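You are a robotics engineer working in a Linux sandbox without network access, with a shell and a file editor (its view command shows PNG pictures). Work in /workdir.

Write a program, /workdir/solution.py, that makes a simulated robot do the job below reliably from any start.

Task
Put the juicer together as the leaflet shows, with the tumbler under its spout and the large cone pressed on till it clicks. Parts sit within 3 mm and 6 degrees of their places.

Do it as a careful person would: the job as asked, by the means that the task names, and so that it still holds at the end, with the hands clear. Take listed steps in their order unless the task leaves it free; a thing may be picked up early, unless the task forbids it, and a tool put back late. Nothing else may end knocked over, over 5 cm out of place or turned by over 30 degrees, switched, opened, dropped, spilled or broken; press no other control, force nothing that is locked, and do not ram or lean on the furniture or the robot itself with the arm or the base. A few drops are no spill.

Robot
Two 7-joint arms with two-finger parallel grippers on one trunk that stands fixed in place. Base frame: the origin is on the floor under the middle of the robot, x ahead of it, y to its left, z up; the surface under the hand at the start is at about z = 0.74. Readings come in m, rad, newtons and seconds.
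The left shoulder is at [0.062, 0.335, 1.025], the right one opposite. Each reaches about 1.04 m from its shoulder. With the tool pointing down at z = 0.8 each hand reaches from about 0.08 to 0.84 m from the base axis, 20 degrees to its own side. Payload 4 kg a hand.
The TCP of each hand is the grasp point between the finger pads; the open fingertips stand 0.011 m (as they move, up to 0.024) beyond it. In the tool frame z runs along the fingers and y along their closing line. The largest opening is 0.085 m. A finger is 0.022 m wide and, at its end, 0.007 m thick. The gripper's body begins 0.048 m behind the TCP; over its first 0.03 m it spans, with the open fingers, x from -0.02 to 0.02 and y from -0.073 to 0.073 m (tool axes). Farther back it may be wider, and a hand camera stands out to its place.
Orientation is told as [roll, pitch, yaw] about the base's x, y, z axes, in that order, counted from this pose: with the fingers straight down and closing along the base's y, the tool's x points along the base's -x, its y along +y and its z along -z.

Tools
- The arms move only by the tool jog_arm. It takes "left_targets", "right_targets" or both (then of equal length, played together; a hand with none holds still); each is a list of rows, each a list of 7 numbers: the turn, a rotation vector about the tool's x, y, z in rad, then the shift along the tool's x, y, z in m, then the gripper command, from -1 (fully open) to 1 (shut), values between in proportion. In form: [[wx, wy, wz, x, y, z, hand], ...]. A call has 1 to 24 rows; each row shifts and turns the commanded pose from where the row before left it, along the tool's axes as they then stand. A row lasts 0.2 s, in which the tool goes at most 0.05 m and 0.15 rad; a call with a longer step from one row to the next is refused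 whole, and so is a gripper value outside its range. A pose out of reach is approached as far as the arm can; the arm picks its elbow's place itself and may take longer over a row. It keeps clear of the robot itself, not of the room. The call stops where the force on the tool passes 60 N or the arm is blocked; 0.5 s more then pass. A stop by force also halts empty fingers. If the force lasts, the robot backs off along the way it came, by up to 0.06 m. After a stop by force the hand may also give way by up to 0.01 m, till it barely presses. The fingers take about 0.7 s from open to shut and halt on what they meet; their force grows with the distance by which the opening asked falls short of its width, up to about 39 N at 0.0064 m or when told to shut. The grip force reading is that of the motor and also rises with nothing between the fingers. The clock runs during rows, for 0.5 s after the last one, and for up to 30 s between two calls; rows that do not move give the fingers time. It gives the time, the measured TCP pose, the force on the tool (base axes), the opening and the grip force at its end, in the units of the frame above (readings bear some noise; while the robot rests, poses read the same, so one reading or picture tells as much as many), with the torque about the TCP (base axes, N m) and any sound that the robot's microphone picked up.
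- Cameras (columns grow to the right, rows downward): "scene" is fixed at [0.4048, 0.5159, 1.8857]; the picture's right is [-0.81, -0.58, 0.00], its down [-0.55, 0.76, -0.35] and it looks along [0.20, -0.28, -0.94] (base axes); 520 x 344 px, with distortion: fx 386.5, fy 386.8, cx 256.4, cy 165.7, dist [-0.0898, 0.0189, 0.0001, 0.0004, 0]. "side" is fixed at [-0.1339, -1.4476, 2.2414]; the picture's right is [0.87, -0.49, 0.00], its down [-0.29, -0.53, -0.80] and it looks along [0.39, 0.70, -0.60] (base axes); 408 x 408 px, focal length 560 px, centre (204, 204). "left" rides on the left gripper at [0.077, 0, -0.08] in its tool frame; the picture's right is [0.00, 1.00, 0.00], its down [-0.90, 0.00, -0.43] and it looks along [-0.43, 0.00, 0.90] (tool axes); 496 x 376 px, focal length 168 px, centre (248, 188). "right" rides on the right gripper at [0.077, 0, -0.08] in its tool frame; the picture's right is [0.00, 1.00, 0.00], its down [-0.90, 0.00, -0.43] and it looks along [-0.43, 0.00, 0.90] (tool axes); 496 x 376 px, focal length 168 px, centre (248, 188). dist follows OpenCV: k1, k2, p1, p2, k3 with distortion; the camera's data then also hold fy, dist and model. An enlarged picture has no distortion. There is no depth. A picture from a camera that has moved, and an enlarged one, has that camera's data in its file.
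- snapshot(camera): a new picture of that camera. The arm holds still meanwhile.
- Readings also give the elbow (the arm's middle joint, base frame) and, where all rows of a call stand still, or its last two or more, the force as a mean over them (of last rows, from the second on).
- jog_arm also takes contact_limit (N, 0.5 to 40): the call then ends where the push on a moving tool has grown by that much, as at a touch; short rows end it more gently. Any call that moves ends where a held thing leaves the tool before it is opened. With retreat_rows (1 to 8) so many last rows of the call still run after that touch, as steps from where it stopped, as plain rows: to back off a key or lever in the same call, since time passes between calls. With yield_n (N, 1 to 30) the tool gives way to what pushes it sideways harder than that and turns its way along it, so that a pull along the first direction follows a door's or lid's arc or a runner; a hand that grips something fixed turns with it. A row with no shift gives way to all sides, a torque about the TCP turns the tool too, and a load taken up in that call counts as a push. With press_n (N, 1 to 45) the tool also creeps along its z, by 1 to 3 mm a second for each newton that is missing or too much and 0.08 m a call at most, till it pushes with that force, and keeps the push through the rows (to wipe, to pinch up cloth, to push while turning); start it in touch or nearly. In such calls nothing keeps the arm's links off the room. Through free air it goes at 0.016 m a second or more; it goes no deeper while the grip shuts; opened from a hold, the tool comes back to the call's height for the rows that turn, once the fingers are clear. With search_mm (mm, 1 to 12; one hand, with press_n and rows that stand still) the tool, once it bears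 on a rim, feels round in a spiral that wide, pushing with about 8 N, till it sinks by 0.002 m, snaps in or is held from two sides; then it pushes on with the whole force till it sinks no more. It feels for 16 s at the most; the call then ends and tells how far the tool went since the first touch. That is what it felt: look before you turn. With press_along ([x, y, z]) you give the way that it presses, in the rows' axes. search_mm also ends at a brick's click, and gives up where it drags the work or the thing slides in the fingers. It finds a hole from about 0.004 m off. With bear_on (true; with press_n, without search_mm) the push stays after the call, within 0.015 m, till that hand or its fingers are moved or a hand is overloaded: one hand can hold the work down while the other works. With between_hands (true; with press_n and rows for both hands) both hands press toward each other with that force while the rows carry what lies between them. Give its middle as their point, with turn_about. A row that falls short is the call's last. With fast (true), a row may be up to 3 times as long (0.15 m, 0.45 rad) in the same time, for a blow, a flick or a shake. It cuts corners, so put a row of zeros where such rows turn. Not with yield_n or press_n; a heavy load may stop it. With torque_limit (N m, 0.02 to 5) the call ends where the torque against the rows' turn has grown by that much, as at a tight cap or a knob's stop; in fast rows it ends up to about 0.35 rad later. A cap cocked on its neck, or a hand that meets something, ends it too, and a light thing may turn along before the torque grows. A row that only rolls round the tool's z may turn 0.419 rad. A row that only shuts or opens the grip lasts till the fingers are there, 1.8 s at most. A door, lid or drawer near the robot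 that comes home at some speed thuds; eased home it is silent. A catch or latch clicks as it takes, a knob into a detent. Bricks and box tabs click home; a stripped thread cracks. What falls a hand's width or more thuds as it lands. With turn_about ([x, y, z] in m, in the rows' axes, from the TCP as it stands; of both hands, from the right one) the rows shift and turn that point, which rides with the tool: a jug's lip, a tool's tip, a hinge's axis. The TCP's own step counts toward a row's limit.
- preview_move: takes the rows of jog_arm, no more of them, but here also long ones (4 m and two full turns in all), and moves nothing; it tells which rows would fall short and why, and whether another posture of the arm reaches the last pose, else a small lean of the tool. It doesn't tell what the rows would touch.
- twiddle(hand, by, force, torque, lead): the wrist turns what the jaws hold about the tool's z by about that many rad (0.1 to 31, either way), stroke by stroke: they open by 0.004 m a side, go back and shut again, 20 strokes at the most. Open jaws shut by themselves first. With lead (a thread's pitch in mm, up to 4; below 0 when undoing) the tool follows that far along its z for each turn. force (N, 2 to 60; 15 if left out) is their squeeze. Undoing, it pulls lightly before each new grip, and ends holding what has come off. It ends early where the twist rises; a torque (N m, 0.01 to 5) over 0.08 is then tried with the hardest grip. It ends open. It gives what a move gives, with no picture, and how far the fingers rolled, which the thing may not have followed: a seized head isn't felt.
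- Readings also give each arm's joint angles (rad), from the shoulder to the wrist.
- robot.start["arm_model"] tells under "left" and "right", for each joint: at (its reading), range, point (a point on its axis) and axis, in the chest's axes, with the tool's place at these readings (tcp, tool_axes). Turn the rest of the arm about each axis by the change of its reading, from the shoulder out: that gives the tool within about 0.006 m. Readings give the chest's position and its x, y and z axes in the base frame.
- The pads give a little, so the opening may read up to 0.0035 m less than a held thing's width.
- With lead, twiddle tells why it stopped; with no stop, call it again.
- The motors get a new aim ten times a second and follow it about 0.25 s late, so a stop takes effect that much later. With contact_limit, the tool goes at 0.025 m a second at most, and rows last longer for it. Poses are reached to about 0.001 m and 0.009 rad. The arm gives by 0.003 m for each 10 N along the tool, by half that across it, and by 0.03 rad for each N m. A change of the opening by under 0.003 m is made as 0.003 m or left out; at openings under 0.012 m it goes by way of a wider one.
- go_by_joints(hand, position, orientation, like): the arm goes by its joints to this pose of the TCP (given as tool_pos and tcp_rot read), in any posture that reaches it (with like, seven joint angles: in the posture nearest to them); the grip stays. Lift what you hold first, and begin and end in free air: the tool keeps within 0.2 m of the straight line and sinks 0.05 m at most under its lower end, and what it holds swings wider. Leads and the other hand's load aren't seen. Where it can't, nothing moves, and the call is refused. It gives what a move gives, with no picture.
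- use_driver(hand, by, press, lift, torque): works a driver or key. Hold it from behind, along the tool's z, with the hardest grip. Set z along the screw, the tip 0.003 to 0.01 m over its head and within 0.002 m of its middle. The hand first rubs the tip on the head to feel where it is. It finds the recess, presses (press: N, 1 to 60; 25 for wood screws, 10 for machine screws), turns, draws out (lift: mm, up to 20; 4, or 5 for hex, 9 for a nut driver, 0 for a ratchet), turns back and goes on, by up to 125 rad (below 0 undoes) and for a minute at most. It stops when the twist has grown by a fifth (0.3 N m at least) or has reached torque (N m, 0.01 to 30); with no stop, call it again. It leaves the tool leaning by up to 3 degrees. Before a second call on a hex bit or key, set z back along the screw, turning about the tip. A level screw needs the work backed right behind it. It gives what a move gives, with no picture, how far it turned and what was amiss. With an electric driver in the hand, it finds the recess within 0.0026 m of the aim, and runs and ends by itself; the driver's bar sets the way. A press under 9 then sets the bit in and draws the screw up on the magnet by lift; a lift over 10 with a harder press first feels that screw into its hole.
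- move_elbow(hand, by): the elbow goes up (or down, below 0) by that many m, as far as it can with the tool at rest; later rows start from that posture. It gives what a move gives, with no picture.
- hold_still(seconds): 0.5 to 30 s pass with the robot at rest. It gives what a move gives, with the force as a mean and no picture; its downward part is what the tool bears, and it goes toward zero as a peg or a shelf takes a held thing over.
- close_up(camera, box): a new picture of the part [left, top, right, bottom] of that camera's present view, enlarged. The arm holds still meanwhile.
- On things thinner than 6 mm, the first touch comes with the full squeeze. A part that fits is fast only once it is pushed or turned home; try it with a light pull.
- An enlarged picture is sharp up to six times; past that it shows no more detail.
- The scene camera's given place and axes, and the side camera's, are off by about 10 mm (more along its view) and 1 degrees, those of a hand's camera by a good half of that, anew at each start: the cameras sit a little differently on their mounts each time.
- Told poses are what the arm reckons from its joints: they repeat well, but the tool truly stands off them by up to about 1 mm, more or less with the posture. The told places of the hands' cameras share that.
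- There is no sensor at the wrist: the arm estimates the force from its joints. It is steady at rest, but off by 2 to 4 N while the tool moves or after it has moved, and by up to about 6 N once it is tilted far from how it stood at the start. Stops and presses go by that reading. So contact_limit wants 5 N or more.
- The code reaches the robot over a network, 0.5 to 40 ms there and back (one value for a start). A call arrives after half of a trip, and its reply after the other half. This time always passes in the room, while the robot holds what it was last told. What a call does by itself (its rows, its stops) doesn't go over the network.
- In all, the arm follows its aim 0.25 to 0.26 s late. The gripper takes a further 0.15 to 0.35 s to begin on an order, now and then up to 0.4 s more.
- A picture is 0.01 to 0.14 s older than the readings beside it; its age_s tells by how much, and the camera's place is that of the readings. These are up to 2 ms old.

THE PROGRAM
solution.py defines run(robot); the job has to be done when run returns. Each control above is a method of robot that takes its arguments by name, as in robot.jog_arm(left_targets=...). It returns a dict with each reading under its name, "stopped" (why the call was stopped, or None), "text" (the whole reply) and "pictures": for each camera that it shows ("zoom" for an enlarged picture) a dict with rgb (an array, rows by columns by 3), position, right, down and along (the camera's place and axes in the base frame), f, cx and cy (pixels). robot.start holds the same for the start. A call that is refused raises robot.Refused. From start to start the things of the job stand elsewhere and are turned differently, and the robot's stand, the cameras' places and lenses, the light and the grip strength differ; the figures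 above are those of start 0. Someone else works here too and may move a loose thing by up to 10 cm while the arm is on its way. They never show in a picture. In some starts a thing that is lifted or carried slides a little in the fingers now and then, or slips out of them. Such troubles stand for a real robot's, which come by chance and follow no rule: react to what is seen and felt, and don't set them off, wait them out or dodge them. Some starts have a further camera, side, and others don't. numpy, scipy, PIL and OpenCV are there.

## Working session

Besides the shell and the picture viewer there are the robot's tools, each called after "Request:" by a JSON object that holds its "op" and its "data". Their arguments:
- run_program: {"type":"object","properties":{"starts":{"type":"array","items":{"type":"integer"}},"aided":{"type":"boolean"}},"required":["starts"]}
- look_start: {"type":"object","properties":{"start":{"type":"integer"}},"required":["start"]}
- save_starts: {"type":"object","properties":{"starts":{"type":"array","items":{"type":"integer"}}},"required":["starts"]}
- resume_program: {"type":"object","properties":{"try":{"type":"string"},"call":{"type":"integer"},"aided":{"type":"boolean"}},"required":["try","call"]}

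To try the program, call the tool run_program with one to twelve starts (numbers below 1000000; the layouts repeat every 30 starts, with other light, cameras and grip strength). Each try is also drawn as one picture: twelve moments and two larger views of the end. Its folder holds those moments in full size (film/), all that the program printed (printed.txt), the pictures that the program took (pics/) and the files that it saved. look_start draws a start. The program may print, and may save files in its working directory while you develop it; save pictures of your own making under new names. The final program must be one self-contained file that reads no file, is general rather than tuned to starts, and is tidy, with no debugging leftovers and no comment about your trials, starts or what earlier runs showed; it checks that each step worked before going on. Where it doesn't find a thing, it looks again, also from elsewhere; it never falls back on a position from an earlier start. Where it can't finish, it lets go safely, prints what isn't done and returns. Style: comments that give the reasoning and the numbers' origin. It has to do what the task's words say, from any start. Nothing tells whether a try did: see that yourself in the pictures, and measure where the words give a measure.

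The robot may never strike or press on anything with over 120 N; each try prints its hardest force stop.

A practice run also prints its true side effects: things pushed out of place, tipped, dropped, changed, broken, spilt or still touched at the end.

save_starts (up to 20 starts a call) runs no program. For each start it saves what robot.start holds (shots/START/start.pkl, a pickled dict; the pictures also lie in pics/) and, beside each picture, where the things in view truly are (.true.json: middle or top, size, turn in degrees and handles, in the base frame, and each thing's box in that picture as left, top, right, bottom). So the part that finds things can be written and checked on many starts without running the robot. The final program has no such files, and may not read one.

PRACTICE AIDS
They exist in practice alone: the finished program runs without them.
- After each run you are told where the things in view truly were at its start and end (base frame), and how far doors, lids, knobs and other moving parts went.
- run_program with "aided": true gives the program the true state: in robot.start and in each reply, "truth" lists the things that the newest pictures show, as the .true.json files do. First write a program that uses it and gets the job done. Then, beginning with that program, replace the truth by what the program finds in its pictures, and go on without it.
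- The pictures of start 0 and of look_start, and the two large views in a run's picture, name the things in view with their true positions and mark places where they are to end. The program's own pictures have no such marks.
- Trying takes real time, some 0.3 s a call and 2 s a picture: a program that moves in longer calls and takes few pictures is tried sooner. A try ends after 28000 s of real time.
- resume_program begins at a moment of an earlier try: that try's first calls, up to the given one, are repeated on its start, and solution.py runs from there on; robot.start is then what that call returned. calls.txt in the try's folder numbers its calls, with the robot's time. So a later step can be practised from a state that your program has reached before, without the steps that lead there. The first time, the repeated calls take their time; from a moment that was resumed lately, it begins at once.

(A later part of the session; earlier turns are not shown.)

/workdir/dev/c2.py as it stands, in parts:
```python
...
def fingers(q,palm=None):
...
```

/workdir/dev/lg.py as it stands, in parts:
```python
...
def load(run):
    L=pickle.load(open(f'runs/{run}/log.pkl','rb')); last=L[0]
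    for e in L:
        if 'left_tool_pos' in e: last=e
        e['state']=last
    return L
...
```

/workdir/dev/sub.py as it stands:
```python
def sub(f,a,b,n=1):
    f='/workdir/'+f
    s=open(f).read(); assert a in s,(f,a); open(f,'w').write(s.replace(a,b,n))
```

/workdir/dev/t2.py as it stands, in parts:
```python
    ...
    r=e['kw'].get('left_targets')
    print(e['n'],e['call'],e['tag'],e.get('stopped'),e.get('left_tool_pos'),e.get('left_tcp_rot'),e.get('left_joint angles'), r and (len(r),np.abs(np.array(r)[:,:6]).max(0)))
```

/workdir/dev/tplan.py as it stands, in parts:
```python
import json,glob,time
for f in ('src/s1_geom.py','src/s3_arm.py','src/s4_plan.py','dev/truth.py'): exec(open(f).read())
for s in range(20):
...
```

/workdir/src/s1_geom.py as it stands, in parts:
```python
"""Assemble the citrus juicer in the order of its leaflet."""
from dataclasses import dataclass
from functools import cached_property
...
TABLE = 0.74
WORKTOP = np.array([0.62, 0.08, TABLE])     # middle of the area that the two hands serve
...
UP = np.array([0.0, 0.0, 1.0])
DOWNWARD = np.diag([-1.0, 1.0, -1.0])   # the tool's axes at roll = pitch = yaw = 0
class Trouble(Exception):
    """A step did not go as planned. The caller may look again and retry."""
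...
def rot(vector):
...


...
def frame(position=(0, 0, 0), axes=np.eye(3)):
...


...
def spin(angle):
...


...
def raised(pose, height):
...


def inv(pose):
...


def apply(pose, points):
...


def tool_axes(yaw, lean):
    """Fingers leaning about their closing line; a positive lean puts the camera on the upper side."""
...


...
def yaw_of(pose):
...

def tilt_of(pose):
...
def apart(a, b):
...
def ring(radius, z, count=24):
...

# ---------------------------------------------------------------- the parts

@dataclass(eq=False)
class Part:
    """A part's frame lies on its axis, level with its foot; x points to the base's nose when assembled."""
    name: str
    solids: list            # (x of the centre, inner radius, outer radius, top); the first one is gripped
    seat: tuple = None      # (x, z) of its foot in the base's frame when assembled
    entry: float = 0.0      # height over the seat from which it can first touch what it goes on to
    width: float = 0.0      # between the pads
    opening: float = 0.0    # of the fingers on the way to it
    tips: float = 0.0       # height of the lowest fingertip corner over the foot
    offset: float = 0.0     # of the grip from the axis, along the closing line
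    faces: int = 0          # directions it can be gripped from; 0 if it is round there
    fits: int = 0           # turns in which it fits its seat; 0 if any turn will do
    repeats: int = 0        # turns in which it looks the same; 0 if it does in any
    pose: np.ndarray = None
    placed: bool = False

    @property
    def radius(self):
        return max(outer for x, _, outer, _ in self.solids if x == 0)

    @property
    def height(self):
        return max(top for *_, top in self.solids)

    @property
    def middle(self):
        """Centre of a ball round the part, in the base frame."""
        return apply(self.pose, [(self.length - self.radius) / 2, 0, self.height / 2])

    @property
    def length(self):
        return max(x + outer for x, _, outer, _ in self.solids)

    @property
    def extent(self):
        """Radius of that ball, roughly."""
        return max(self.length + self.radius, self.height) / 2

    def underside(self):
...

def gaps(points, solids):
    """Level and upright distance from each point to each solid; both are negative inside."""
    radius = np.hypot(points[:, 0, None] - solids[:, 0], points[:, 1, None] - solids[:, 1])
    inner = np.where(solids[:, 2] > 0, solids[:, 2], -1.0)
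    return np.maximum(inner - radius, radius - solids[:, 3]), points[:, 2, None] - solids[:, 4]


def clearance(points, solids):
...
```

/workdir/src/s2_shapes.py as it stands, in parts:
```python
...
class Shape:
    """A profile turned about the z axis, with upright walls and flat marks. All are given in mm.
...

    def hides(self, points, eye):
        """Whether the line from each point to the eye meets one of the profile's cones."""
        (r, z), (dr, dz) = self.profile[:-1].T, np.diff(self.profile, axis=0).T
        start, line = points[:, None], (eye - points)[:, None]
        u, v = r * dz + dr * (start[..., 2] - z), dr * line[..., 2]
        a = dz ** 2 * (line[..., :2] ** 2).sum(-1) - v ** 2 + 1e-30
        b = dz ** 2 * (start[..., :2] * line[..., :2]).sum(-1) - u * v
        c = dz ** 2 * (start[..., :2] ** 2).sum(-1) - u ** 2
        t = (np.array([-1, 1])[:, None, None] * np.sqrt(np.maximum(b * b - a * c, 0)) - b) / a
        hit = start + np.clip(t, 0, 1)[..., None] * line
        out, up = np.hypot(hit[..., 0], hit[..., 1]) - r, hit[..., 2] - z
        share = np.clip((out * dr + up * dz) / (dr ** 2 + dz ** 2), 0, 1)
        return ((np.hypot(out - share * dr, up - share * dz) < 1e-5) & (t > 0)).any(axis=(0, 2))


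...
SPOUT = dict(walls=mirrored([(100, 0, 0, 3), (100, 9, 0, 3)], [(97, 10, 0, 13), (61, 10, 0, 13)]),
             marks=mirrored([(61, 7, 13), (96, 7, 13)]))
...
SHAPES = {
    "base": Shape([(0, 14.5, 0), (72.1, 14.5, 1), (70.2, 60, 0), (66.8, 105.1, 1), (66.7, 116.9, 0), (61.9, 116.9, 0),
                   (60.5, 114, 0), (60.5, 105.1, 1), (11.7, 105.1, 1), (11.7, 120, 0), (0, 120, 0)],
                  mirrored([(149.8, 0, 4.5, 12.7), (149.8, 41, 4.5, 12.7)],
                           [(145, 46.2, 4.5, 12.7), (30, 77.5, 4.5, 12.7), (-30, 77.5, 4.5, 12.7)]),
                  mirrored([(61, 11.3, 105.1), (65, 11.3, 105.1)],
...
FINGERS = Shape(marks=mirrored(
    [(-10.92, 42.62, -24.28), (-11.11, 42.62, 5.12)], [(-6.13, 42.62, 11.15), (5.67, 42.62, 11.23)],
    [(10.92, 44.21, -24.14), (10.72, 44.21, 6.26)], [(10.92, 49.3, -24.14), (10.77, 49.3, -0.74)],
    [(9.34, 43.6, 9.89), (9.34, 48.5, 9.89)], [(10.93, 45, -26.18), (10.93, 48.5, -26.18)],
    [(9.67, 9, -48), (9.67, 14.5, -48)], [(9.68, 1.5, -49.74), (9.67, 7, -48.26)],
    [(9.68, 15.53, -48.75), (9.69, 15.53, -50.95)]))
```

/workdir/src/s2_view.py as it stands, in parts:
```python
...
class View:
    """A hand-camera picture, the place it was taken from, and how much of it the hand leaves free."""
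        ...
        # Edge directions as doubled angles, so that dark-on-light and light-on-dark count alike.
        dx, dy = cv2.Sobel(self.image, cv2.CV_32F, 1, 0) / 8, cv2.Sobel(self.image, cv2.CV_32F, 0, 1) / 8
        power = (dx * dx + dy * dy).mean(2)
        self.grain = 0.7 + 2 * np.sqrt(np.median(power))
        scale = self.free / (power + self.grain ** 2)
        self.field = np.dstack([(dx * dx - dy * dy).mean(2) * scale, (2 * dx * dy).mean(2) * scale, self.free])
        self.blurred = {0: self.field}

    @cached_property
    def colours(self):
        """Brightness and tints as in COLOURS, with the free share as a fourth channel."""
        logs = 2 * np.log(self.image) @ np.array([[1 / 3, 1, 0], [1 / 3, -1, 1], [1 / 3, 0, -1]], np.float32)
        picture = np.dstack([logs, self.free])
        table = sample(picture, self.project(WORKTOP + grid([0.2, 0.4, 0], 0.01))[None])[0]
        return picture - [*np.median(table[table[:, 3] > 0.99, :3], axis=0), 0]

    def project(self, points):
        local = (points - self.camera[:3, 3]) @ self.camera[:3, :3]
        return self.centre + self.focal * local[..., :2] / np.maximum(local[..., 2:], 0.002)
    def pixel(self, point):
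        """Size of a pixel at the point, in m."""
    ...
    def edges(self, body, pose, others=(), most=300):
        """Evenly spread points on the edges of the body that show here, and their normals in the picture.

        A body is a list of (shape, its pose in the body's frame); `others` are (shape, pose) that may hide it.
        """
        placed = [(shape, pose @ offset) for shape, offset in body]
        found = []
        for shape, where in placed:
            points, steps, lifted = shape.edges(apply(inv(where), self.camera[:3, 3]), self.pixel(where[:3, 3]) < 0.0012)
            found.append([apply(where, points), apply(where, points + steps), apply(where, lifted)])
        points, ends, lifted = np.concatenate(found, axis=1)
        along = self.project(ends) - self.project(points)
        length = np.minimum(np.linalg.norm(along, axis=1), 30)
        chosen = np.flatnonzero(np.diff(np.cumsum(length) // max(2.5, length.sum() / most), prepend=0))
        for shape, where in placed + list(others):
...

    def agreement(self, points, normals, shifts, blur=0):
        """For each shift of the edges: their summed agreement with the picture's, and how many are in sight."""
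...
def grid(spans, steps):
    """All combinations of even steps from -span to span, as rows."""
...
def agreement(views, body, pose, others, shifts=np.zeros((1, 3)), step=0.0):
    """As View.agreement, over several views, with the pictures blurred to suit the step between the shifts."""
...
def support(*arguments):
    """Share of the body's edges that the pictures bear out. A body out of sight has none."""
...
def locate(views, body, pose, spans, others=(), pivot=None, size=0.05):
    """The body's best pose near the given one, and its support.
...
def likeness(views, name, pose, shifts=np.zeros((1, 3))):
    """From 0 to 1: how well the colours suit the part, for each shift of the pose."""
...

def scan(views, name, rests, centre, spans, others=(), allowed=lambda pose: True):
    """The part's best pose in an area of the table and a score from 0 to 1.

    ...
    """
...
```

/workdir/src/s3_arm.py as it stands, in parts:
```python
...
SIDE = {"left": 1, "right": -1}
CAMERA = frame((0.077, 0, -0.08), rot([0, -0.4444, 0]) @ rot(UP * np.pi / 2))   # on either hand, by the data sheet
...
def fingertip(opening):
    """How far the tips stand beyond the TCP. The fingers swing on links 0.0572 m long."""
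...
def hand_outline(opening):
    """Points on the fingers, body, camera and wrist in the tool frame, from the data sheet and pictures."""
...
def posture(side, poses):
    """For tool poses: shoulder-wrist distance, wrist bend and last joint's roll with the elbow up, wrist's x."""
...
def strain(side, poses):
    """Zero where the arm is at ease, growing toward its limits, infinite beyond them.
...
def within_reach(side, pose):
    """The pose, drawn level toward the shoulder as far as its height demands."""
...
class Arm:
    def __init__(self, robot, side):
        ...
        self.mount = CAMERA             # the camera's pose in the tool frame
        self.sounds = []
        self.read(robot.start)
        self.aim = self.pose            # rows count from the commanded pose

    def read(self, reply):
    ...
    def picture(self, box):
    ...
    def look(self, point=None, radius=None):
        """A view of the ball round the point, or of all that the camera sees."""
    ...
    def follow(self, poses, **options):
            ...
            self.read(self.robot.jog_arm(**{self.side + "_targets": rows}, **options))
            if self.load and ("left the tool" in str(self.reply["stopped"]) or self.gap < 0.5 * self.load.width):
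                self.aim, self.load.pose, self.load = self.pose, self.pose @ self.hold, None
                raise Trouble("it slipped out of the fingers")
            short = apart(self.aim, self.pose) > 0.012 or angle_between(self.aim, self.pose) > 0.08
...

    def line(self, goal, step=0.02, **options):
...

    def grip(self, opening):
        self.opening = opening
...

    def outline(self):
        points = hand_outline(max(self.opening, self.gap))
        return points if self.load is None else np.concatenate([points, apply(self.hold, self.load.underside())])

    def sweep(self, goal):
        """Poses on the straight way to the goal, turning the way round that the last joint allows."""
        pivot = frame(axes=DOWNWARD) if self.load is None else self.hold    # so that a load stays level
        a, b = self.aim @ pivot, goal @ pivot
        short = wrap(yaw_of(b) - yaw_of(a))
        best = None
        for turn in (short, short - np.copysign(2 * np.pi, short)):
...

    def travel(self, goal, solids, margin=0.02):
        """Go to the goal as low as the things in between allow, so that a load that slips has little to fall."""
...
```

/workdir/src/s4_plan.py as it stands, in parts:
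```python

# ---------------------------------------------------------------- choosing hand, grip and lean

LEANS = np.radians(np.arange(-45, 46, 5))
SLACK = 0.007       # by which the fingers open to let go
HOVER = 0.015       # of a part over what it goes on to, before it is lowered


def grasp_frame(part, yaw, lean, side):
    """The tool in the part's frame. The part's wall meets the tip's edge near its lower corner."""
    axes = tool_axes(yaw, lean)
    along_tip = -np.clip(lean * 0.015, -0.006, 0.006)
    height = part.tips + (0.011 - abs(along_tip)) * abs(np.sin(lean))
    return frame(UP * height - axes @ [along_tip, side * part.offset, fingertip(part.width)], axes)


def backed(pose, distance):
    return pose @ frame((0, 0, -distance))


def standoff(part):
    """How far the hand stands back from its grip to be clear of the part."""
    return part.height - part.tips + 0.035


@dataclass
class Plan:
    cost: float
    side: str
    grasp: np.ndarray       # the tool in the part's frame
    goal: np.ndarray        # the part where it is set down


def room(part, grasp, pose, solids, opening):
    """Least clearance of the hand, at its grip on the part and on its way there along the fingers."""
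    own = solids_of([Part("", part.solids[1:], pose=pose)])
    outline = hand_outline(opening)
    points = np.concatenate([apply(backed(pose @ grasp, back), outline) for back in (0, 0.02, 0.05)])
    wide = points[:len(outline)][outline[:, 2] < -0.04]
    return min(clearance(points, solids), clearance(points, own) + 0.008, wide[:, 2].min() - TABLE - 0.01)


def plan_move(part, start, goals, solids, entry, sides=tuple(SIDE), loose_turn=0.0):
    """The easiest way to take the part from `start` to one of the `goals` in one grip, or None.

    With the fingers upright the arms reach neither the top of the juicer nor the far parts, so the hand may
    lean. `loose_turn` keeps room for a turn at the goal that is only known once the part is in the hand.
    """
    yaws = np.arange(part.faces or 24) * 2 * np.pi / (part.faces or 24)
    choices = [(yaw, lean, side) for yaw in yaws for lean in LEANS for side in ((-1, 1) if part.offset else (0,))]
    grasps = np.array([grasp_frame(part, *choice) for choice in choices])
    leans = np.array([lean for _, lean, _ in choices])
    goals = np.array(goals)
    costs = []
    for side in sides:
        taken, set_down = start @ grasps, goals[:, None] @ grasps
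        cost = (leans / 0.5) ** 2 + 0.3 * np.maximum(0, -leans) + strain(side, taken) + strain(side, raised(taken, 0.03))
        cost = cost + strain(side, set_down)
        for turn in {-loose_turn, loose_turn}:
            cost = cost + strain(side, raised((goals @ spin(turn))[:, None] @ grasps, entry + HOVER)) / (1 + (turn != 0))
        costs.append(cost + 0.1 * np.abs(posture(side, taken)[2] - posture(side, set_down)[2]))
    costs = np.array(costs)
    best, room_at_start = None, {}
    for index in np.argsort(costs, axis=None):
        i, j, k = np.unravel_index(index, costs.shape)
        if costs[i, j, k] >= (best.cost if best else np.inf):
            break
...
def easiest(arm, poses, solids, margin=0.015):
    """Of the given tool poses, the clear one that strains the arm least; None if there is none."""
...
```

View /workdir/v/a.png

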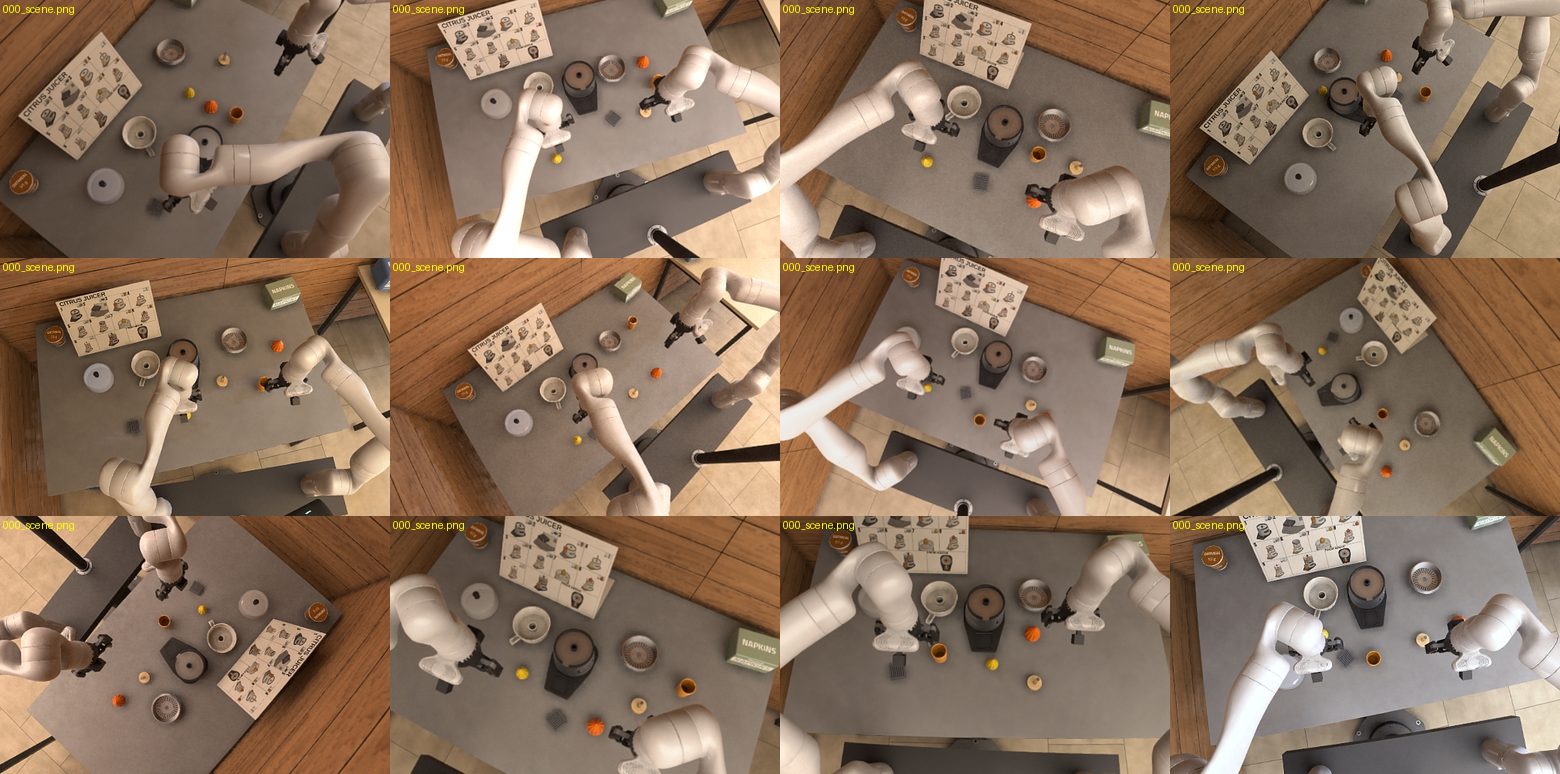

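```bash
cd /workdir && cp -r src dev/src_015 && python - <<'E'
exec(open('dev/sub.py').read())
f='src/s1_geom.py'
s=open(f).read()
s=s[:s.index('# ---------------------------------------------------------------- the parts')]+'''# ---------------------------------------------------------------- the parts

@dataclass(eq=False)
class Part:
    """A part's frame lies on its axis, level with its foot; x points to the base's nose when assembled."""
    name: str
    solids: list            # (x of the centre, inner radius, outer radius, top); the first one is gripped
    seat: tuple = None      # (x, z) of its foot in the base's frame when assembled
    entry: float = 0.0      # height over the seat from which it can first touch what it goes on to
    width: float = 0.0      # between the pads
    opening: float = 0.0    # of the fingers on the way to it
    tips: float = 0.0       # height of the lowest fingertip corner over the foot
    offset: float = 0.0     # of the grip from the axis, along the closing line
    faces: int = 0          # directions it can be gripped from; 0 if it is round there
    fits: int = 0           # turns in which it fits its seat; 0 if any turn will do
    repeats: int = 0        # turns in which it looks the same; 0 if it does in any
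    topples: tuple = ()     # tilts in degrees at which it can lie on a level top
    pose: np.ndarray = None
    lost: bool = True       # the pose, if any, is only where it was last seen
    placed: bool = False

    @property
    def radius(self):
        return max(outer for x, _, outer, _ in self.solids if x == 0)

    @property
    def height(self):
        return max(top for *_, top in self.solids)

    @property
    def length(self):
        return max(x + outer for x, _, outer, _ in self.solids)

    @property
    def middle(self):
        """Centre of a ball round the part, in the base frame."""
        return apply(self.pose, [(self.length - self.radius) / 2, 0, self.height / 2])

    @property
    def extent(self):
        """Radius of that ball, roughly."""
        return max(self.length + self.radius, self.height) / 2

    def hull(self):
        return np.concatenate([ring(radius, z) + [x, 0, 0] for x, _, outer, top in self.solids
                               for radius, z in ((outer / 2, 0), (outer, 0), (outer, top))])


def make_parts():
    """Sizes were triangulated from hand-camera pictures of the parts."""
    parts = [
        Part("base", [(0, 0, 0.071, 0.103), (0, 0.060, 0.067, 0.117), (0, 0, 0.012, 0.120),
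                      (0, 0, 0.080, 0.012), (0.105, 0, 0.062, 0.012)]),
        Part("stand", [(0, 0, 0.026, 0.018)]),
        Part("block", [(0, 0, 0.036, 0.016)], (0.110, 0.014), 0.005, 0.054, 0.072, 0.0065,
             faces=4, fits=2, repeats=2, topples=(90, 180)),
        Part("tumbler", [(0, 0, 0.027, 0.068)], (0.110, 0.030), 0.0, 0.053, 0.072, 0.042, topples=(86.6,)),
        Part("shaft", [(0, 0, 0.007, 0.066)], (0, 0.105), 0.015, 0.012, 0.034, 0.030,
             faces=6, fits=6, repeats=6, topples=(90,)),
        Part("bowl", [(0, 0, 0.0165, 0.022), (0, 0.056, 0.068, 0.048), (0.085, 0, 0.018, 0.022)],
             (0, 0.105), 0.066, 0.033, 0.048, 0.0085, fits=1, repeats=1),
        Part("strainer", [(0, 0.0605, 0.069, 0.040)], (0, 0.130), 0.041, 0.003, 0.022, 0.027, offset=0.0621),
        Part("small cone", [(0, 0, 0.021, 0.048)], (0, 0.136), 0.035, 0.042, 0.058, 0.002,
             fits=6, repeats=10, topples=(104,)),
        Part("large cone", [(0, 0, 0.029, 0.062)], (0, 0.138), 0.046, 0.058, 0.072, 0.0025, repeats=12, topples=(104,)),
        Part("cover", [(0, 0, 0.012, 0.080), (0, 0, 0.068, 0.056)], (0, 0.156), 0.042, 0.023, 0.044, 0.062),
    ]
    return {part.name: part for part in parts}


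def solids_of(parts):
    """Rows of (x, y, inner radius, outer radius, top) in the base frame, each filled down to the table."""
    rows = []
    for part in (part for part in parts if part.pose is not None):
        tilt = tilt_of(part.pose)
        for x, inner, outer, top in part.solids:
            for z in (0, top / 3, 2 * top / 3, top) if tilt > 0.1 else (top,):
                centre = apply(part.pose, [x, 0, z])
                rows.append((*centre[:2], inner * np.cos(tilt), outer, centre[2] + outer * np.sin(tilt)))
    return np.array(rows).reshape(-1, 5)


'''+s[s.index('def gaps('):].rstrip()+'\n'
open(f,'w').write(s)

f='src/s2_shapes.py'
sub(f,'''    def hides(self''','''    def lowest(self, pose):
        """Height of the shape's lowest point in that pose."""
        return pose[2, 3] + (self.profile @ [-np.sin(tilt_of(pose)), pose[2, 2]]).min()

    def hides(self''')
f='src/s2_view.py'
sub(f,'''            points, steps, lifted = shape.edges(apply(inv(where), self.camera[:3, 3]), self.pixel(where[:3, 3]) < 0.0012)
''','''            # Marks are too fine to show from afar, and on a fallen part their turn is not known.
            marks = self.pixel(where[:3, 3]) < 0.0012 and tilt_of(where) < TOPPLED
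            points, steps, lifted = shape.edges(apply(inv(where), self.camera[:3, 3]), marks)
''')
sub('src/s1_geom.py','UP = np','TOPPLED = 0.8                               # tilt from which a part counts as lying\nUP = np')
s=open(f).read()
s=s[:s.index('def scan(')]+'''def rests(part, tilts, count=24):
    """Poses of the part on a floor at the origin, tilted by each of the angles (degrees) to every side."""
    poses = []
    for tilt in tilts:
        pose = frame(axes=rot([np.radians(tilt), 0, 0])) @ frame(-UP * part.height / 2)
        poses += [spin(2 * np.pi * k / count) @ raised(pose, -SHAPES[part.name].lowest(pose)) for k in range(count)]
    return poses


def scan(views, part, poses, centre, spans, others):
    """The likeliest places of the part within `spans` of the centre, each with a score from 0 to 1, best first.

    `poses` are those it may have at the origin. The area is swept in tiles, within which the part's outline
    hardly changes. Colour rules out most places before the edges are compared.
    """
    body, step, found = [(SHAPES[part.name], np.eye(4))], 0.004, []
    shifts = grid([0.04, 0.04, spans[2]], [step, step, 2 * step])
    for middle in centre + grid([spans[0] - 0.04, spans[1] - 0.04, 0], 0.08):
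        near = sorted(views, key=lambda view: np.linalg.norm(view.camera[:3, 3] - middle))[:4]
        for pose in (shifted(pose, middle) for pose in poses):
            scores = likeness(near, part.name, pose, shifts)
            likely = shifts[scores > 0.25]
            if len(likely):
                scores = np.sqrt(scores[scores > 0.25]) * support(near, body, pose, others, likely, step)
                found.append((scores.max(), shifted(pose, likely[scores.argmax()]), near))
    results = []
    for _, pose, near in sorted(found, key=lambda item: -item[0]):
        if len(results) < 8 and not any(shape.surrounds(apply(inv(where) @ pose, UP * part.height / 2))
                                        for shape, where in others if not spans[2]):
            tilt = 0.15 * (spans[2] > 0)
            pose, share = locate(near, body, pose, [0.006, 0.006, 0.04 * tilt, tilt, tilt, 0.15], others,
                                 frame(apply(pose, UP * part.height / 2)), part.extent)
            if part.length > part.radius:
                pose, share = locate(near, body, pose, [0.006, 0.006, 0, 0, 0, np.pi], others, size=0.08)
            results.append((share * np.sqrt(likeness(near, part.name, pose)[0]), pose))
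    return sorted(results, key=lambda result: -result[0])
'''
open(f,'w').write(s)
E
sed -n 1,60p dev/t5.py; cat dev/tplan.py
```

```text
exec(open('dev/env.py').read())
order=['base','cover','bowl','strainer','tumbler','large cone','small cone','stand','block']
R={n:[] for n in order}
for run in [r for r in RUNS if re.search(sys.argv[1],r)]:
    V=[mkview(run,e) for e in shots(run,'^survey')]; T={}
    for v in V: T.update(truths(v.e)[0])
    P=make_parts(); out=[]; t0=time.time()
    for n in order:
        t=time.time(); O=[(SHAPES[m],p.pose) for m,p in P.items() if p.pose is not None]; sol=solids_of(P.values())
        free=lambda pose: not len(sol) or gaps(pose[None,:3,3],np.c_[sol[:,:2],0*sol[:,2],sol[:,3:]])[0].min()>.6*P[n].radius
        rests=[spin(k*np.pi/6) for k in range(6)] if n=='block' else [np.eye(4)]
        pose,sc=scan(V,n,rests,WORKTOP,[.32,.56],O,free); t=time.time()-t
        p2,s2=scan(V,n,rests,WORKTOP,[.32,.56],O,lambda q:free(q) and apart(q,T[n])>.035) if len(sys.argv)>2 else (None,0)
        P[n].pose=pose; d=dpose(T[n],pose) if pose is not None else np.full(6,999.)
        yaw=np.degrees(wrap(np.radians(d[5]),np.pi if n=='block' else 2*np.pi)) if n in('base','bowl','block') else 0
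        R[n].append([sc,s2,np.hypot(*d[:2]),abs(yaw),t])
        if np.hypot(*d[:2])>5 or abs(yaw)>5 or s2>.75*sc: print(run,n,round(sc,2),round(s2,2),d,None if p2 is None else p2[:2,3])
for n,a in R.items(): a=np.array(a); print(f'{n:11} score',np.percentile(a[:,0],[0,50]),'second',np.percentile(a[:,1],[50,100]),'err',np.percentile(a[:,2],[50,100]),'yaw',a[:,3].max().round(1),'t',a[:,4].mean().round(1))
import json,glob,time
for f in ('src/s1_geom.py','src/s3_arm.py','src/s4_plan.py','dev/truth.py'): exec(open(f).read())
for s in range(20):
    T=[]
    for f in glob.glob(f'shots/{s}/pics/*.true.json'): T+=json.load(open(f))['things']
    P=make_parts()
    for n,p in true_poses(T).items(): P[n].pose=p
    o=[];t0=time.time()
    for n,p in P.items():
        if p.seat is None: continue
        S=seats(p,P['base']); 
        if n=='small cone': S=[P['base'].pose@upright(0,0,p.seat[1],a) for a in np.arange(24)*np.pi/12]
        pl=plan_move(p,p.pose,S,solids_of([q for q in P.values() if q is not p]),p.entry,loose_turn=.53*(n=='small cone'))
        if pl: o.append(f"{n[:4]}:{pl.side[0]}{np.degrees(np.arcsin(pl.grasp[2,0])):.0f}/{pl.cost:.1f}")
        else: o.append(f"{n[:4]}:NONE")
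        p.pose=S[0]
    print(s,' '.join(o),round(time.time()-t0,1))
```

```bash
cd /workdir && python - <<'E'
exec(open('dev/sub.py').read())
f='src/s2_view.py'
s=open(f).read()
s=s[:s.index('def scan(')]+'''def scan(views, part, poses, centre, spans, others, allowed):
    """The part's likeliest allowed pose within `spans` of the centre, and a score from 0 to 1.

    `poses` are those it may have at the origin. The area is swept in tiles, within which the part's outline
    hardly changes. Colour rules out most places before the edges are compared.
    """
    body, step, found = [(SHAPES[part.name], np.eye(4))], 0.004, []
    shifts = grid([0.04, 0.04, spans[2]], [step, step, 2 * step])
    for middle in centre + grid([spans[0] - 0.04, spans[1] - 0.04, 0], 0.079):
        near = sorted(views, key=lambda view: np.linalg.norm(view.camera[:3, 3] - middle))[:4]
        for pose in (shifted(pose, middle) for pose in poses):
            scores = likeness(near, part.name, pose, shifts)
            likely = shifts[scores > 0.25]
            if len(likely):
                scores = np.sqrt(scores[scores > 0.25]) * support(near, body, pose, others, likely, step)
                found.append((scores.max(), shifted(pose, likely[scores.argmax()]), near))
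    results = [(None, 0.0)]
    for _, pose, near in sorted((item for item in found if allowed(item[1])), key=lambda item: -item[0])[:8]:
        freedom = [0.006, 0.006, 0.006, 0.15, 0.15, 0.15] if spans[2] else [0.006, 0.006, 0, 0, 0, 0.3 * (len(poses) > 1)]
        pose, share = locate(near, body, pose, freedom, others, frame(apply(pose, UP * part.height / 2)), part.extent)
        if part.length > part.radius:       # a nose or a spout may point any way
            pose, share = locate(near, body, pose, [0.006, 0.006, 0, 0, 0, np.pi], others, size=0.08)
        results.append((pose, share * np.sqrt(likeness(near, part.name, pose)[0])))
    return max(results, key=lambda result: result[1])
'''
open(f,'w').write(s)

f='src/s3_arm.py'
sub(f,'''            rows = []
            for pose in poses''','''            rows, before = [], self.pose
            for pose in poses''')
sub(f,'''            if self.load and ("left the tool" in str(self.reply["stopped"]) or self.gap < 0.5 * self.load.width):
                self.aim, self.load.pose, self.load = self.pose, self.pose @ self.hold, None
                raise''','''            just_now = "left the tool" in str(self.reply["stopped"])
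            if self.load and (just_now or self.gap < 0.5 * self.load.width):
                self.load.pose, self.load.lost = (self.pose if just_now else before) @ self.hold, True
                self.aim, self.load = self.pose, None
                raise''')
sub(f,'self.load.underside()','self.load.hull()')
sub(f,'''        pivot = frame(axes=DOWNWARD) if self.load is None else self.hold    # so that a load stays level
''','''        pivot = frame(axes=DOWNWARD)
        if self.load and tilt_of(self.aim @ self.hold) < TOPPLED:
            pivot = self.hold       # so that an upright load stays upright
''')

f='src/s4_plan.py'
s=open(f).read()
s='''

# ---------------------------------------------------------------- choosing hand, grip and lean

SLACK = 0.007       # by which the fingers open to let go
HOVER = 0.015       # of a part over what it goes on to, before it is lowered
PAD = 0.009         # from the fingertip back to the point of the pad that bears on a part


def grasp_frame(part, yaw, lean, side):
    """The tool in the part's frame."""
    axes = tool_axes(yaw, lean)
    height = part.tips + 0.011 * abs(np.sin(lean)) + PAD * np.cos(lean)
    return frame(UP * max(height, part.tips + PAD) - axes @ [0, side * part.offset, fingertip(part.width) - PAD], axes)


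def grasps_for(part, pose):
    """All grips on the part as it lies. The hand may lean against its axis by as much more as it is tilted."""
    tilt, count = tilt_of(pose), part.faces or 24
    # A lying part's x axis is level, and the fingers have to close along it.
    yaws = (-np.pi / 2, np.pi / 2) if tilt > TOPPLED else np.arange(count) * 2 * np.pi / count
    leans = [lean for lean in np.radians(np.arange(-180, 181, 5)) if abs(lean) < 0.8 + tilt]
    grasps = np.array([grasp_frame(part, yaw, lean, side) for yaw in yaws for lean in leans
                       for side in ((-1, 1) if part.offset else (0,))])
    # The fingertips must stay above what the part rests on.
    corners = [(x, 0, fingertip(part.width)) for x in (-0.011, 0.011)]
    floor = SHAPES[part.name].lowest(pose)
    return np.array([inv(pose) @ raised(tool, max(0, floor - apply(tool, corners)[:, 2].min())) for tool in pose @ grasps])


'''+s[s.index('def backed('):s.index('def room(')]+'''def room(part, grasp, pose, solids, opening):
    """Least clearance of the hand, at its grip on the part and on its way there along the fingers."""
    own = solids_of([Part("", part.solids[1:], pose=np.eye(4))])
    outline = hand_outline(opening)
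    points = np.concatenate([apply(backed(grasp, back), outline) for back in (0, 0.02, 0.05)])
    body = apply(pose @ grasp, outline[outline[:, 2] < -0.04])
    return min(clearance(apply(pose, points), solids), clearance(points, own) + 0.008, body[:, 2].min() - TABLE - 0.01)


def awkwardness(side, poses):
    """Strain of the arm, plus a price for leaning: more with the camera underneath, and 65 degrees at most."""
    lean = np.arccos(np.clip(-poses[..., 2, 2], -1, 1))
    return strain(side, poses) + np.where(lean < 1.15, 2 * lean ** 2, np.inf) + 0.15 * np.maximum(0, -poses[..., 2, 0])


def plan_move(part, start, goals, solids, entry=0.0, loose_turn=0.0, failed=()):
    """The easiest way to take the part from `start` to one of the `goals` in one grip, or None.

    With the fingers upright the arms reach neither the top of the juicer nor the far parts, so the hand may
    lean. `loose_turn` keeps room for a turn at the goal that is only known once the part is in the hand.
    Grips close to the tool poses in `failed` cost extra.
    """
    grasps, goals, sides = grasps_for(part, start), np.array(goals), list(SIDE)
    taken, set_down = start @ grasps, goals[:, None] @ grasps
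    costs = []
    for side in sides:
        cost = awkwardness(side, taken) + strain(side, raised(taken, 0.03)) + awkwardness(side, set_down)
        for turn in {-loose_turn, loose_turn}:
            cost += strain(side, raised((goals @ spin(turn))[:, None] @ grasps, entry + HOVER)) / (1 + (turn != 0))
        for tool in failed:
            cost += 0.5 * (np.linalg.norm(taken - tool, axis=(1, 2)) < 0.7)
        costs.append(cost + 0.1 * np.abs(posture(side, taken)[2] - posture(side, set_down)[2]))
'''+s[s.index('    costs = np.array(costs)'):].rstrip()+'\n'
open(f,'w').write(s)
E
cat > src/s5_job.py <<'E'


# ---------------------------------------------------------------- knowing where things are

SURE = 0.45         # support from which a fit is believed; a wrong place stays under 0.3
CLEAR = 0.72        # support from which one picture is enough
BY_SIZE = ("base", "cover", "bowl", "strainer", "tumbler", "large cone", "small cone", "stand", "block")
FLOORS = {"base": 0.105, "bowl": 0.109, "strainer": 0.134}     # of the juicer's top, with that part on
AREA = (0.36, 0.60, 0)      # half the size of the worktop that is searched


class Workplace:
    """The parts as last seen, and the arms that look at them."""

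    def __init__(self, robot):
        self.arms = {side: Arm(robot, side) for side in SIDE}
        self.parts = make_parts()
        self.base, self.stand = self.parts["base"], self.parts["stand"]
        self.base.placed = True
        self.seen_by = None     # the arm whose camera measured the juicer last

    def group(self, part):
        """The parts that move as one with this one."""
        return [other for other in self.parts.values() if other is part or (other.placed and part is self.base)]

    def body(self, part):
        return [(SHAPES[other.name], inv(part.pose) @ other.pose) for other in self.group(part)]

    def others(self, part):
        return [other for other in self.parts.values() if not other.lost and other not in self.group(part)]

    def shapes(self, part):
        return [(SHAPES[other.name], other.pose) for other in self.others(part)]

    def solids(self, without=None):
        return solids_of(part for part in self.parts.values() if part is not without)

    def update(self, part, pose):
        for other in self.group(part):
            if other is not part:
                other.pose = pose @ inv(part.pose) @ other.pose
        part.pose = pose

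    def on_juicer(self, part):
        x, y, _ = apply(inv(self.base.pose), part.middle)
        return -0.08 < x < 0.15 and abs(y) < 0.08 and SHAPES[part.name].lowest(part.pose) > TABLE + 0.01

    def park(self, arm):
        """Out to the arm's own side, where it is in nobody's way."""
        if apart(arm.pose, arm.home) > 0.01:
            try:
                arm.travel(arm.home, self.solids(), 0.03)
            except Trouble:
                arm.line(within_reach(arm.side, raised(arm.pose, max(0, arm.home[2, 3] - arm.pose[2, 3]))))
            if apart(arm.pose, arm.home) > 0.01 or arm.joints[1] < 0.1 or abs(arm.joints[2]) > 0.9:
                arm.unwind()

    def go(self, arm, goal, margin=0.025):
        for other in self.arms.values():
            # The wrist flips over where a way passes through its straight position.
            if other is not arm or (not arm.load and posture(arm.side, np.array(arm.sweep(goal)))[1].min() < 0.5):
                self.park(other)
        arm.travel(goal, self.solids(arm.load), margin)

    def survey_poses(self, arm, x=0.56):
        """A row of poses from the arm's side to the middle, high over the tallest thing, looking down."""
        side = SIDE[arm.side]
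        return [frame((x, y * side + 0.03, 1.08), tool_axes(-side * np.pi / 2, 0.2)) for y in (0.45, 0.25, 0.05)]

    def calibrate(self, arm):
        """Find how the camera sits on its mount from where it sees the open fingers, against several backgrounds."""
        views = []
        for x in (0.56, 0.5):
            for pose in self.survey_poses(arm, x):
                self.go(arm, pose)
                views.append(View(arm.picture([110, 170, 386, 376]), np.eye(4), CAMERA))
            error, share = locate(views, [(FINGERS, np.eye(4))], np.eye(4), [0.02] * 3 + [0.03] * 3,
                                  pivot=frame((0, 0, -0.02)), size=0.03)
            if share > SURE:
                arm.mount = inv(error) @ CAMERA
                return
        raise Trouble(f"the {arm.side} camera does not show its fingers")

    def survey(self, arm, x=0.56):
        views = []
        for pose in self.survey_poses(arm, x)[::-1]:
            self.go(arm, pose)
            views.append(arm.look())
        return views

    def take_stock(self):
        """A first, rough place for every part. The big ones come first, since they hide the small."""
        views = []
        for arm in self.arms.values():
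            arm.unwind()
        for arm in self.arms.values():
            self.calibrate(arm)
            views += self.survey(arm)
        for part in map(self.parts.get, BY_SIZE):
            part.lost = not self.pick_out(part, views, WORKTOP, AREA)
        if not self.stand.lost:
            self.parts["shaft"].pose, self.parts["shaft"].lost = self.in_stand(), False

    def in_stand(self):
        """Where the shaft is kept. It is too thin to be picked out from afar."""
        return raised(self.stand.pose, 0.004)

    def pick_out(self, part, views, centre, spans, tilts=(), least=0.2):
        """Move the part's pose to the likeliest in a region, upright or at one of the tilts, if one is likely enough."""
        taken = solids_of(self.others(part)) * [1, 1, 0, 1, 1]

        def allowed(pose):
            return spans[2] or gaps(apply(pose, [UP * part.height / 2]), taken)[0].min(initial=1) > 0.3 * part.radius

        poses = rests(part, [0], 12 if part.faces else 1)[:6] + rests(part, tilts)
        pose, score = scan(views, part, poses, centre, spans, self.shapes(part), allowed)
        if score > least:
            self.update(part, pose)
        return score > least

    def glance(self, arm):
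        """Follow loose parts that someone has moved, so that the hands do not run into them."""
        view = arm.look()
        for part in map(self.parts.get, BY_SIZE):
            if not part.placed and not part.lost and part.pose[2, 3] < TABLE + 0.001:
                agreed, in_sight = agreement([view], self.body(part), part.pose, self.shapes(part), grid([0.004, 0.004, 0], 0.002))
                if in_sight.max() > 20 and agreed.max() < 0.25 * in_sight.max():
                    self.pick_out(part, [view], part.pose[:3, 3], (0.12, 0.12, 0), least=SURE)

    def viewpoints(self, target, distance, arms, shapes=()):
        """Arms and tool poses that show the target past the shapes: from as high up as can be, then from other sides."""
        used = []
        for slant in (0, 0.25, 0.5, 0.75):
            for heading in np.radians([0, 50, -50, 100, -100, 150, -150] if slant else [0]):
                direction = rot(UP * heading) @ [np.sin(slant), 0, -np.cos(slant)]
                eye = target - distance * direction
                if (any(direction @ other > np.cos(0.45) for other in used)
                        or any(shape.hides(apply(inv(pose), [target]), apply(inv(pose), eye))[0] for shape, pose in shapes)):
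                    continue
                for arm in arms:
                    pose = easiest(arm, viewpoints(target, direction, distance), self.solids(), 0.03)
                    if pose is not None and strain(arm.side, pose) < 0.7:
                        used.append(direction)
                        arms = sorted(arms, key=lambda other: other is not arm)
                        yield arm, pose
                        break

    def fit(self, views, part, stages, pivot=None):
        """Fit the part with ever more freedom. A freer fit is taken only if it is clearly better."""
        best, best_share = part.pose, -1
        for spans in stages:
            start = best if best_share > SURE else part.pose
            pose, share = locate(views, self.body(part), start, spans, self.shapes(part),
                                 frame(apply(start, UP * part.height / 2)) if pivot is None else pivot, max(part.radius, 0.04))
            if share > best_share + 0.08:
                best, best_share = pose, share
            if best_share > 0.85:
                break
        return best, best_share

    def measure(self, arm, part, reach):
        """Correct the part's place by an enlarged picture from where the arm is. False if it does not show there."""
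        pose, share = self.fit([arm.look(part.middle, part.extent + reach)], part, [[reach, reach, 0, 0, 0, 0]])
        if share > SURE:
            self.update(part, pose)
        return share > SURE

    def sight_juicer(self, arm):
        """Correct the juicer's place if enough of it shows past the hand and its load. False if it is gone."""
        view = arm.look(apply(self.base.pose, [0.03, 0, 0.1]), 0.11)
        if agreement([view], self.body(self.base), self.base.pose, self.shapes(self.base))[1, 0] < 60:
            return True
        pose, share = self.fit([view], self.base, [[0.004, 0.004, 0, 0, 0, 0.01], [0.012, 0.012, 0, 0, 0, 0.1]])
        if share > SURE:
            self.update(self.base, pose)
        return share > 0.3

    def confirm(self, part, arms):
        """Look closely at the part's supposed place. If in doubt, look from more sides and allow any height and tilt."""
        shape, views, share = SHAPES[part.name], [], 0.0
        level = tilt_of(part.pose) < 0.01
        turn = 0.15 if part is self.base or not level else np.pi / part.repeats if part.repeats else 0.0
        stages = [[0.012, 0.012, 0, 0, 0, turn]]
        for arm, pose in self.viewpoints(part.middle, 0.13 + part.height / 2 + part.extent / 2, arms, self.shapes(part)):
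            self.go(arm, pose)
            if not views and self.on_juicer(part):
                self.seen_by = arm if self.sight_juicer(arm) else None
            views.append(arm.look(part.middle, part.extent + 0.012))
            if len(views) == 2 and part is not self.base:
                stages.append([0.008, 0.008, 0.01, 0.15, 0.15, min(turn, 0.1)])
            found, share = self.fit(views, part, stages)
            if part.name == "bowl":
                share = min(share, 0.15 + support(views, [(Shape(**SPOUT), np.eye(4))], found, [(shape, found)])[0])
            if len(views) == 3 or (share > CLEAR and (level or len(views) == 2)):
                break
        if share > SURE:
            self.update(part, settled(part, found))
            self.seen_by = arm if part is self.base else self.seen_by
        part.lost = share <= SURE
        return share > SURE

    def look_round(self, centre, radius, arms):
        """Views of all that is within the radius of a point, from three sides."""
        views = []
        for arm, pose in islice(self.viewpoints(centre, 0.15 + radius, arms), 3):
            self.go(arm, pose)
            views.append(arm.look(centre, radius))
        return views

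    def searches(self, part, arms):
        """Ways to find a missing part, the likeliest first. Each yields whether it has a new pose to offer."""
        propped = range(15, 121, 15) if part.topples else range(10, 41, 10)
        if part.pose is not None:
            centre, was_up = np.array([*part.middle[:2], TABLE]), part.middle[2] > TABLE + FLOORS["base"]
            views = self.look_round(centre, 0.2, arms)
            if part is self.base:
                self.update(part, self.fit(views, part, [[0.11, 0.11, 0, 0, 0, 0.4]])[0])
                yield True
            yield self.pick_out(part, views, centre, (0.2, 0.2, 0), part.topples)
            if was_up:
                top = self.base.pose[:3, 3] + UP * (0.024 + max(z for name, z in FLOORS.items() if self.parts[name].placed))
                yield self.pick_out(part, self.look_round(top, 0.11, arms), top, (0.04, 0.04, 0.024), propped)
            if part is not self.base:
                yield self.pick_out(part, views, centre + UP * 0.008, (0.12, 0.12, 0.008), propped)
        for x in (0.5, 0.6):
            views = [view for arm in self.arms.values() for view in self.survey(arm, x)]
            yield self.pick_out(part, views, WORKTOP, AREA, part.topples)

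    def examine(self, part, arm=None):
        """Make sure of the part's pose, with that arm's camera if it can. If the part is gone, search for it."""
        if part.name == "shaft" and (part.pose is None or apart(part.pose, self.stand.pose) < 0.01):
            self.examine(self.stand)
            part.pose, part.lost = self.in_stand(), False
        place = frame(WORKTOP) if part.pose is None else part.pose
        arms = sorted(self.arms.values(), key=lambda other: (other is not arm, apart(other.pose, place)))
        if not part.lost and self.confirm(part, arms):
            return
        last_seen = part.pose
        if not any(found and self.confirm(part, arms) for found in self.searches(part, arms)):
            self.update(part, last_seen)
            raise Trouble(f"the {part.name} is not to be found")


def settled(part, pose):
    """A fitted pose, made exact where the part plainly stands or lies on the table."""
    middle, tilt, axes = apply(pose, UP * part.height / 2), tilt_of(pose), pose[:3, :3]
    on_table = SHAPES[part.name].lowest(pose) < TABLE + 0.0025
    if on_table and tilt < 0.06:
        axes = rot(UP * yaw_of(pose))
    elif TOPPLED < tilt < np.pi - TOPPLED:
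        axes = rot(UP * np.arctan2(pose[0, 2], -pose[1, 2])) @ rot([tilt, 0, 0])
    pose = frame(middle, axes) @ frame(-UP * part.height / 2)
    return raised(pose, TABLE - SHAPES[part.name].lowest(pose)) if on_table else pose
E
python - <<'E'
exec(open('/workdir/dev/sub.py').read())
f='src/s3_arm.py'
sub(f,'''        self.sounds = []
''','''        self.sounds = []
        # At home the hand is turned so that its last joint is mid-range.
        self.home = frame((0.48, 0.5 * SIDE[side], 1.08), tool_axes(np.pi + 0.37 * SIDE[side], 0))
''')
sub(f,'''    def grip(self''','''    def unwind(self):
        """Home by the joints, into a posture with the elbow up and every joint mid-range. Only from high up."""
        if self.pose[2, 3] < self.home[2, 3] - 0.08:
            raise Trouble(f"the {self.side} arm does not come up")
        with suppress(self.robot.Refused):
            self.read(self.robot.go_by_joints(hand=self.side, position=self.home[:3, 3].tolist(),
                                              orientation=[0, 0, float(yaw_of(self.home[:3, :3] @ DOWNWARD))],
                                              like=[-0.37, 0.4, 0, 1.3, 0, 1.45, 0]))
            self.aim = self.pose

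    def grip(self''')
sub('src/s1_geom.py','from dataclasses','from contextlib import suppress\nfrom dataclasses')
sub('src/s1_geom.py','cached_property\n','cached_property\nfrom itertools import islice\n')
import pickle,numpy as np
for s in range(20):
    d=pickle.load(open(f'/workdir/shots/{s}/start.pkl','rb')); print(s,d['left_tool_pos'],d['right_tool_pos'],d['chest position'],d['left_joint angles'][6],d['right_joint angles'][6])
E
```

```text
0 [0.4811, 0.4354, 1.0693] [0.4506, -0.0916, 1.0691] [-0.0003, 0.0001, 1.025] -2.536 2.478
1 [0.4405, 0.1315, 1.0588] [0.4677, -0.2768, 1.0679] [0.0, 0.0001, 1.0247] 2.461 2.716
2 [0.4836, 0.2478, 1.0279] [0.4424, -0.1247, 1.0378] [-0.0, -0.0, 1.0247] 2.491 2.393
3 [0.4379, 0.3229, 1.1173] [0.4459, -0.1109, 1.0493] [0.0, 0.0001, 1.0247] 2.519 2.442
4 [0.513, 0.1795, 1.0247] [0.4205, -0.1857, 1.1097] [0.0001, -0.0, 1.0247] 2.538 2.457
5 [0.4385, 0.3206, 1.0514] [0.4482, -0.104, 1.1113] [-0.0, 0.0001, 1.0248] 2.658 2.494
6 [0.4221, 0.1821, 1.1028] [0.5238, -0.1444, 1.0236] [0.0, -0.0, 1.0249] 2.691 2.505
7 [0.4414, 0.1291, 1.0946] [0.4239, -0.1799, 1.0693] [0.0001, 0.0, 1.0248] 2.501 2.471
8 [0.421, 0.1855, 1.0743] [0.4206, -0.1856, 1.0865] [0.0, -0.0, 1.0249] 2.618 2.592
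9 [0.3899, 0.2442, 1.1256] [0.3733, -0.0482, 1.0456] [-0.0001, 0.0, 1.0249] 2.192 2.377
10 [0.4525, 0.3011, 1.0364] [0.4293, -0.1642, 1.0923] [-0.0, 0.0001, 1.025] 2.693 2.594
11 [0.4423, 0.3165, 1.0528] [0.3735, -0.0456, 1.0247] [0.0001, -0.0, 1.0249] 2.421 2.361
12 [0.4128, 0.2025, 1.1073] [0.4441, -0.119, 1.0393] [-0.0, -0.0, 1.0247] 2.688 2.47
13 [0.4423, 0.1253, 1.0539] [0.4078, -0.2136, 1.1144] [0.0001, -0.0001, 1.0247] 2.431 2.421
14 [0.4332, 0.3298, 1.0943] [0.4676, -0.5743, 1.0694] [-0.0, 0.0, 1.0248] 2.457 -2.396
15 [0.4597, 0.2895, 1.1118] [0.4406, -0.1332, 1.1045] [0.0, 0.0001, 1.0247] 2.464 2.445
16 [0.4113, 0.2077, 1.0888] [0.5042, -0.203, 1.0239] [-0.0002, 0.0, 1.0249] 2.286 2.431
17 [0.5221, 0.1518, 1.0238] [0.5024, -0.2072, 1.0401] [-0.0001, 0.0, 1.0249] 2.445 2.457
18 [0.4835, 0.2494, 1.0256] [0.4314, -0.1585, 1.106] [0.0001, -0.0002, 1.0248] 2.772 2.557
19 [0.4902, 0.2346, 1.0284] [0.4402, -0.1328, 1.047] [-0.0001, -0.0001, 1.0249] 2.524 2.426
```

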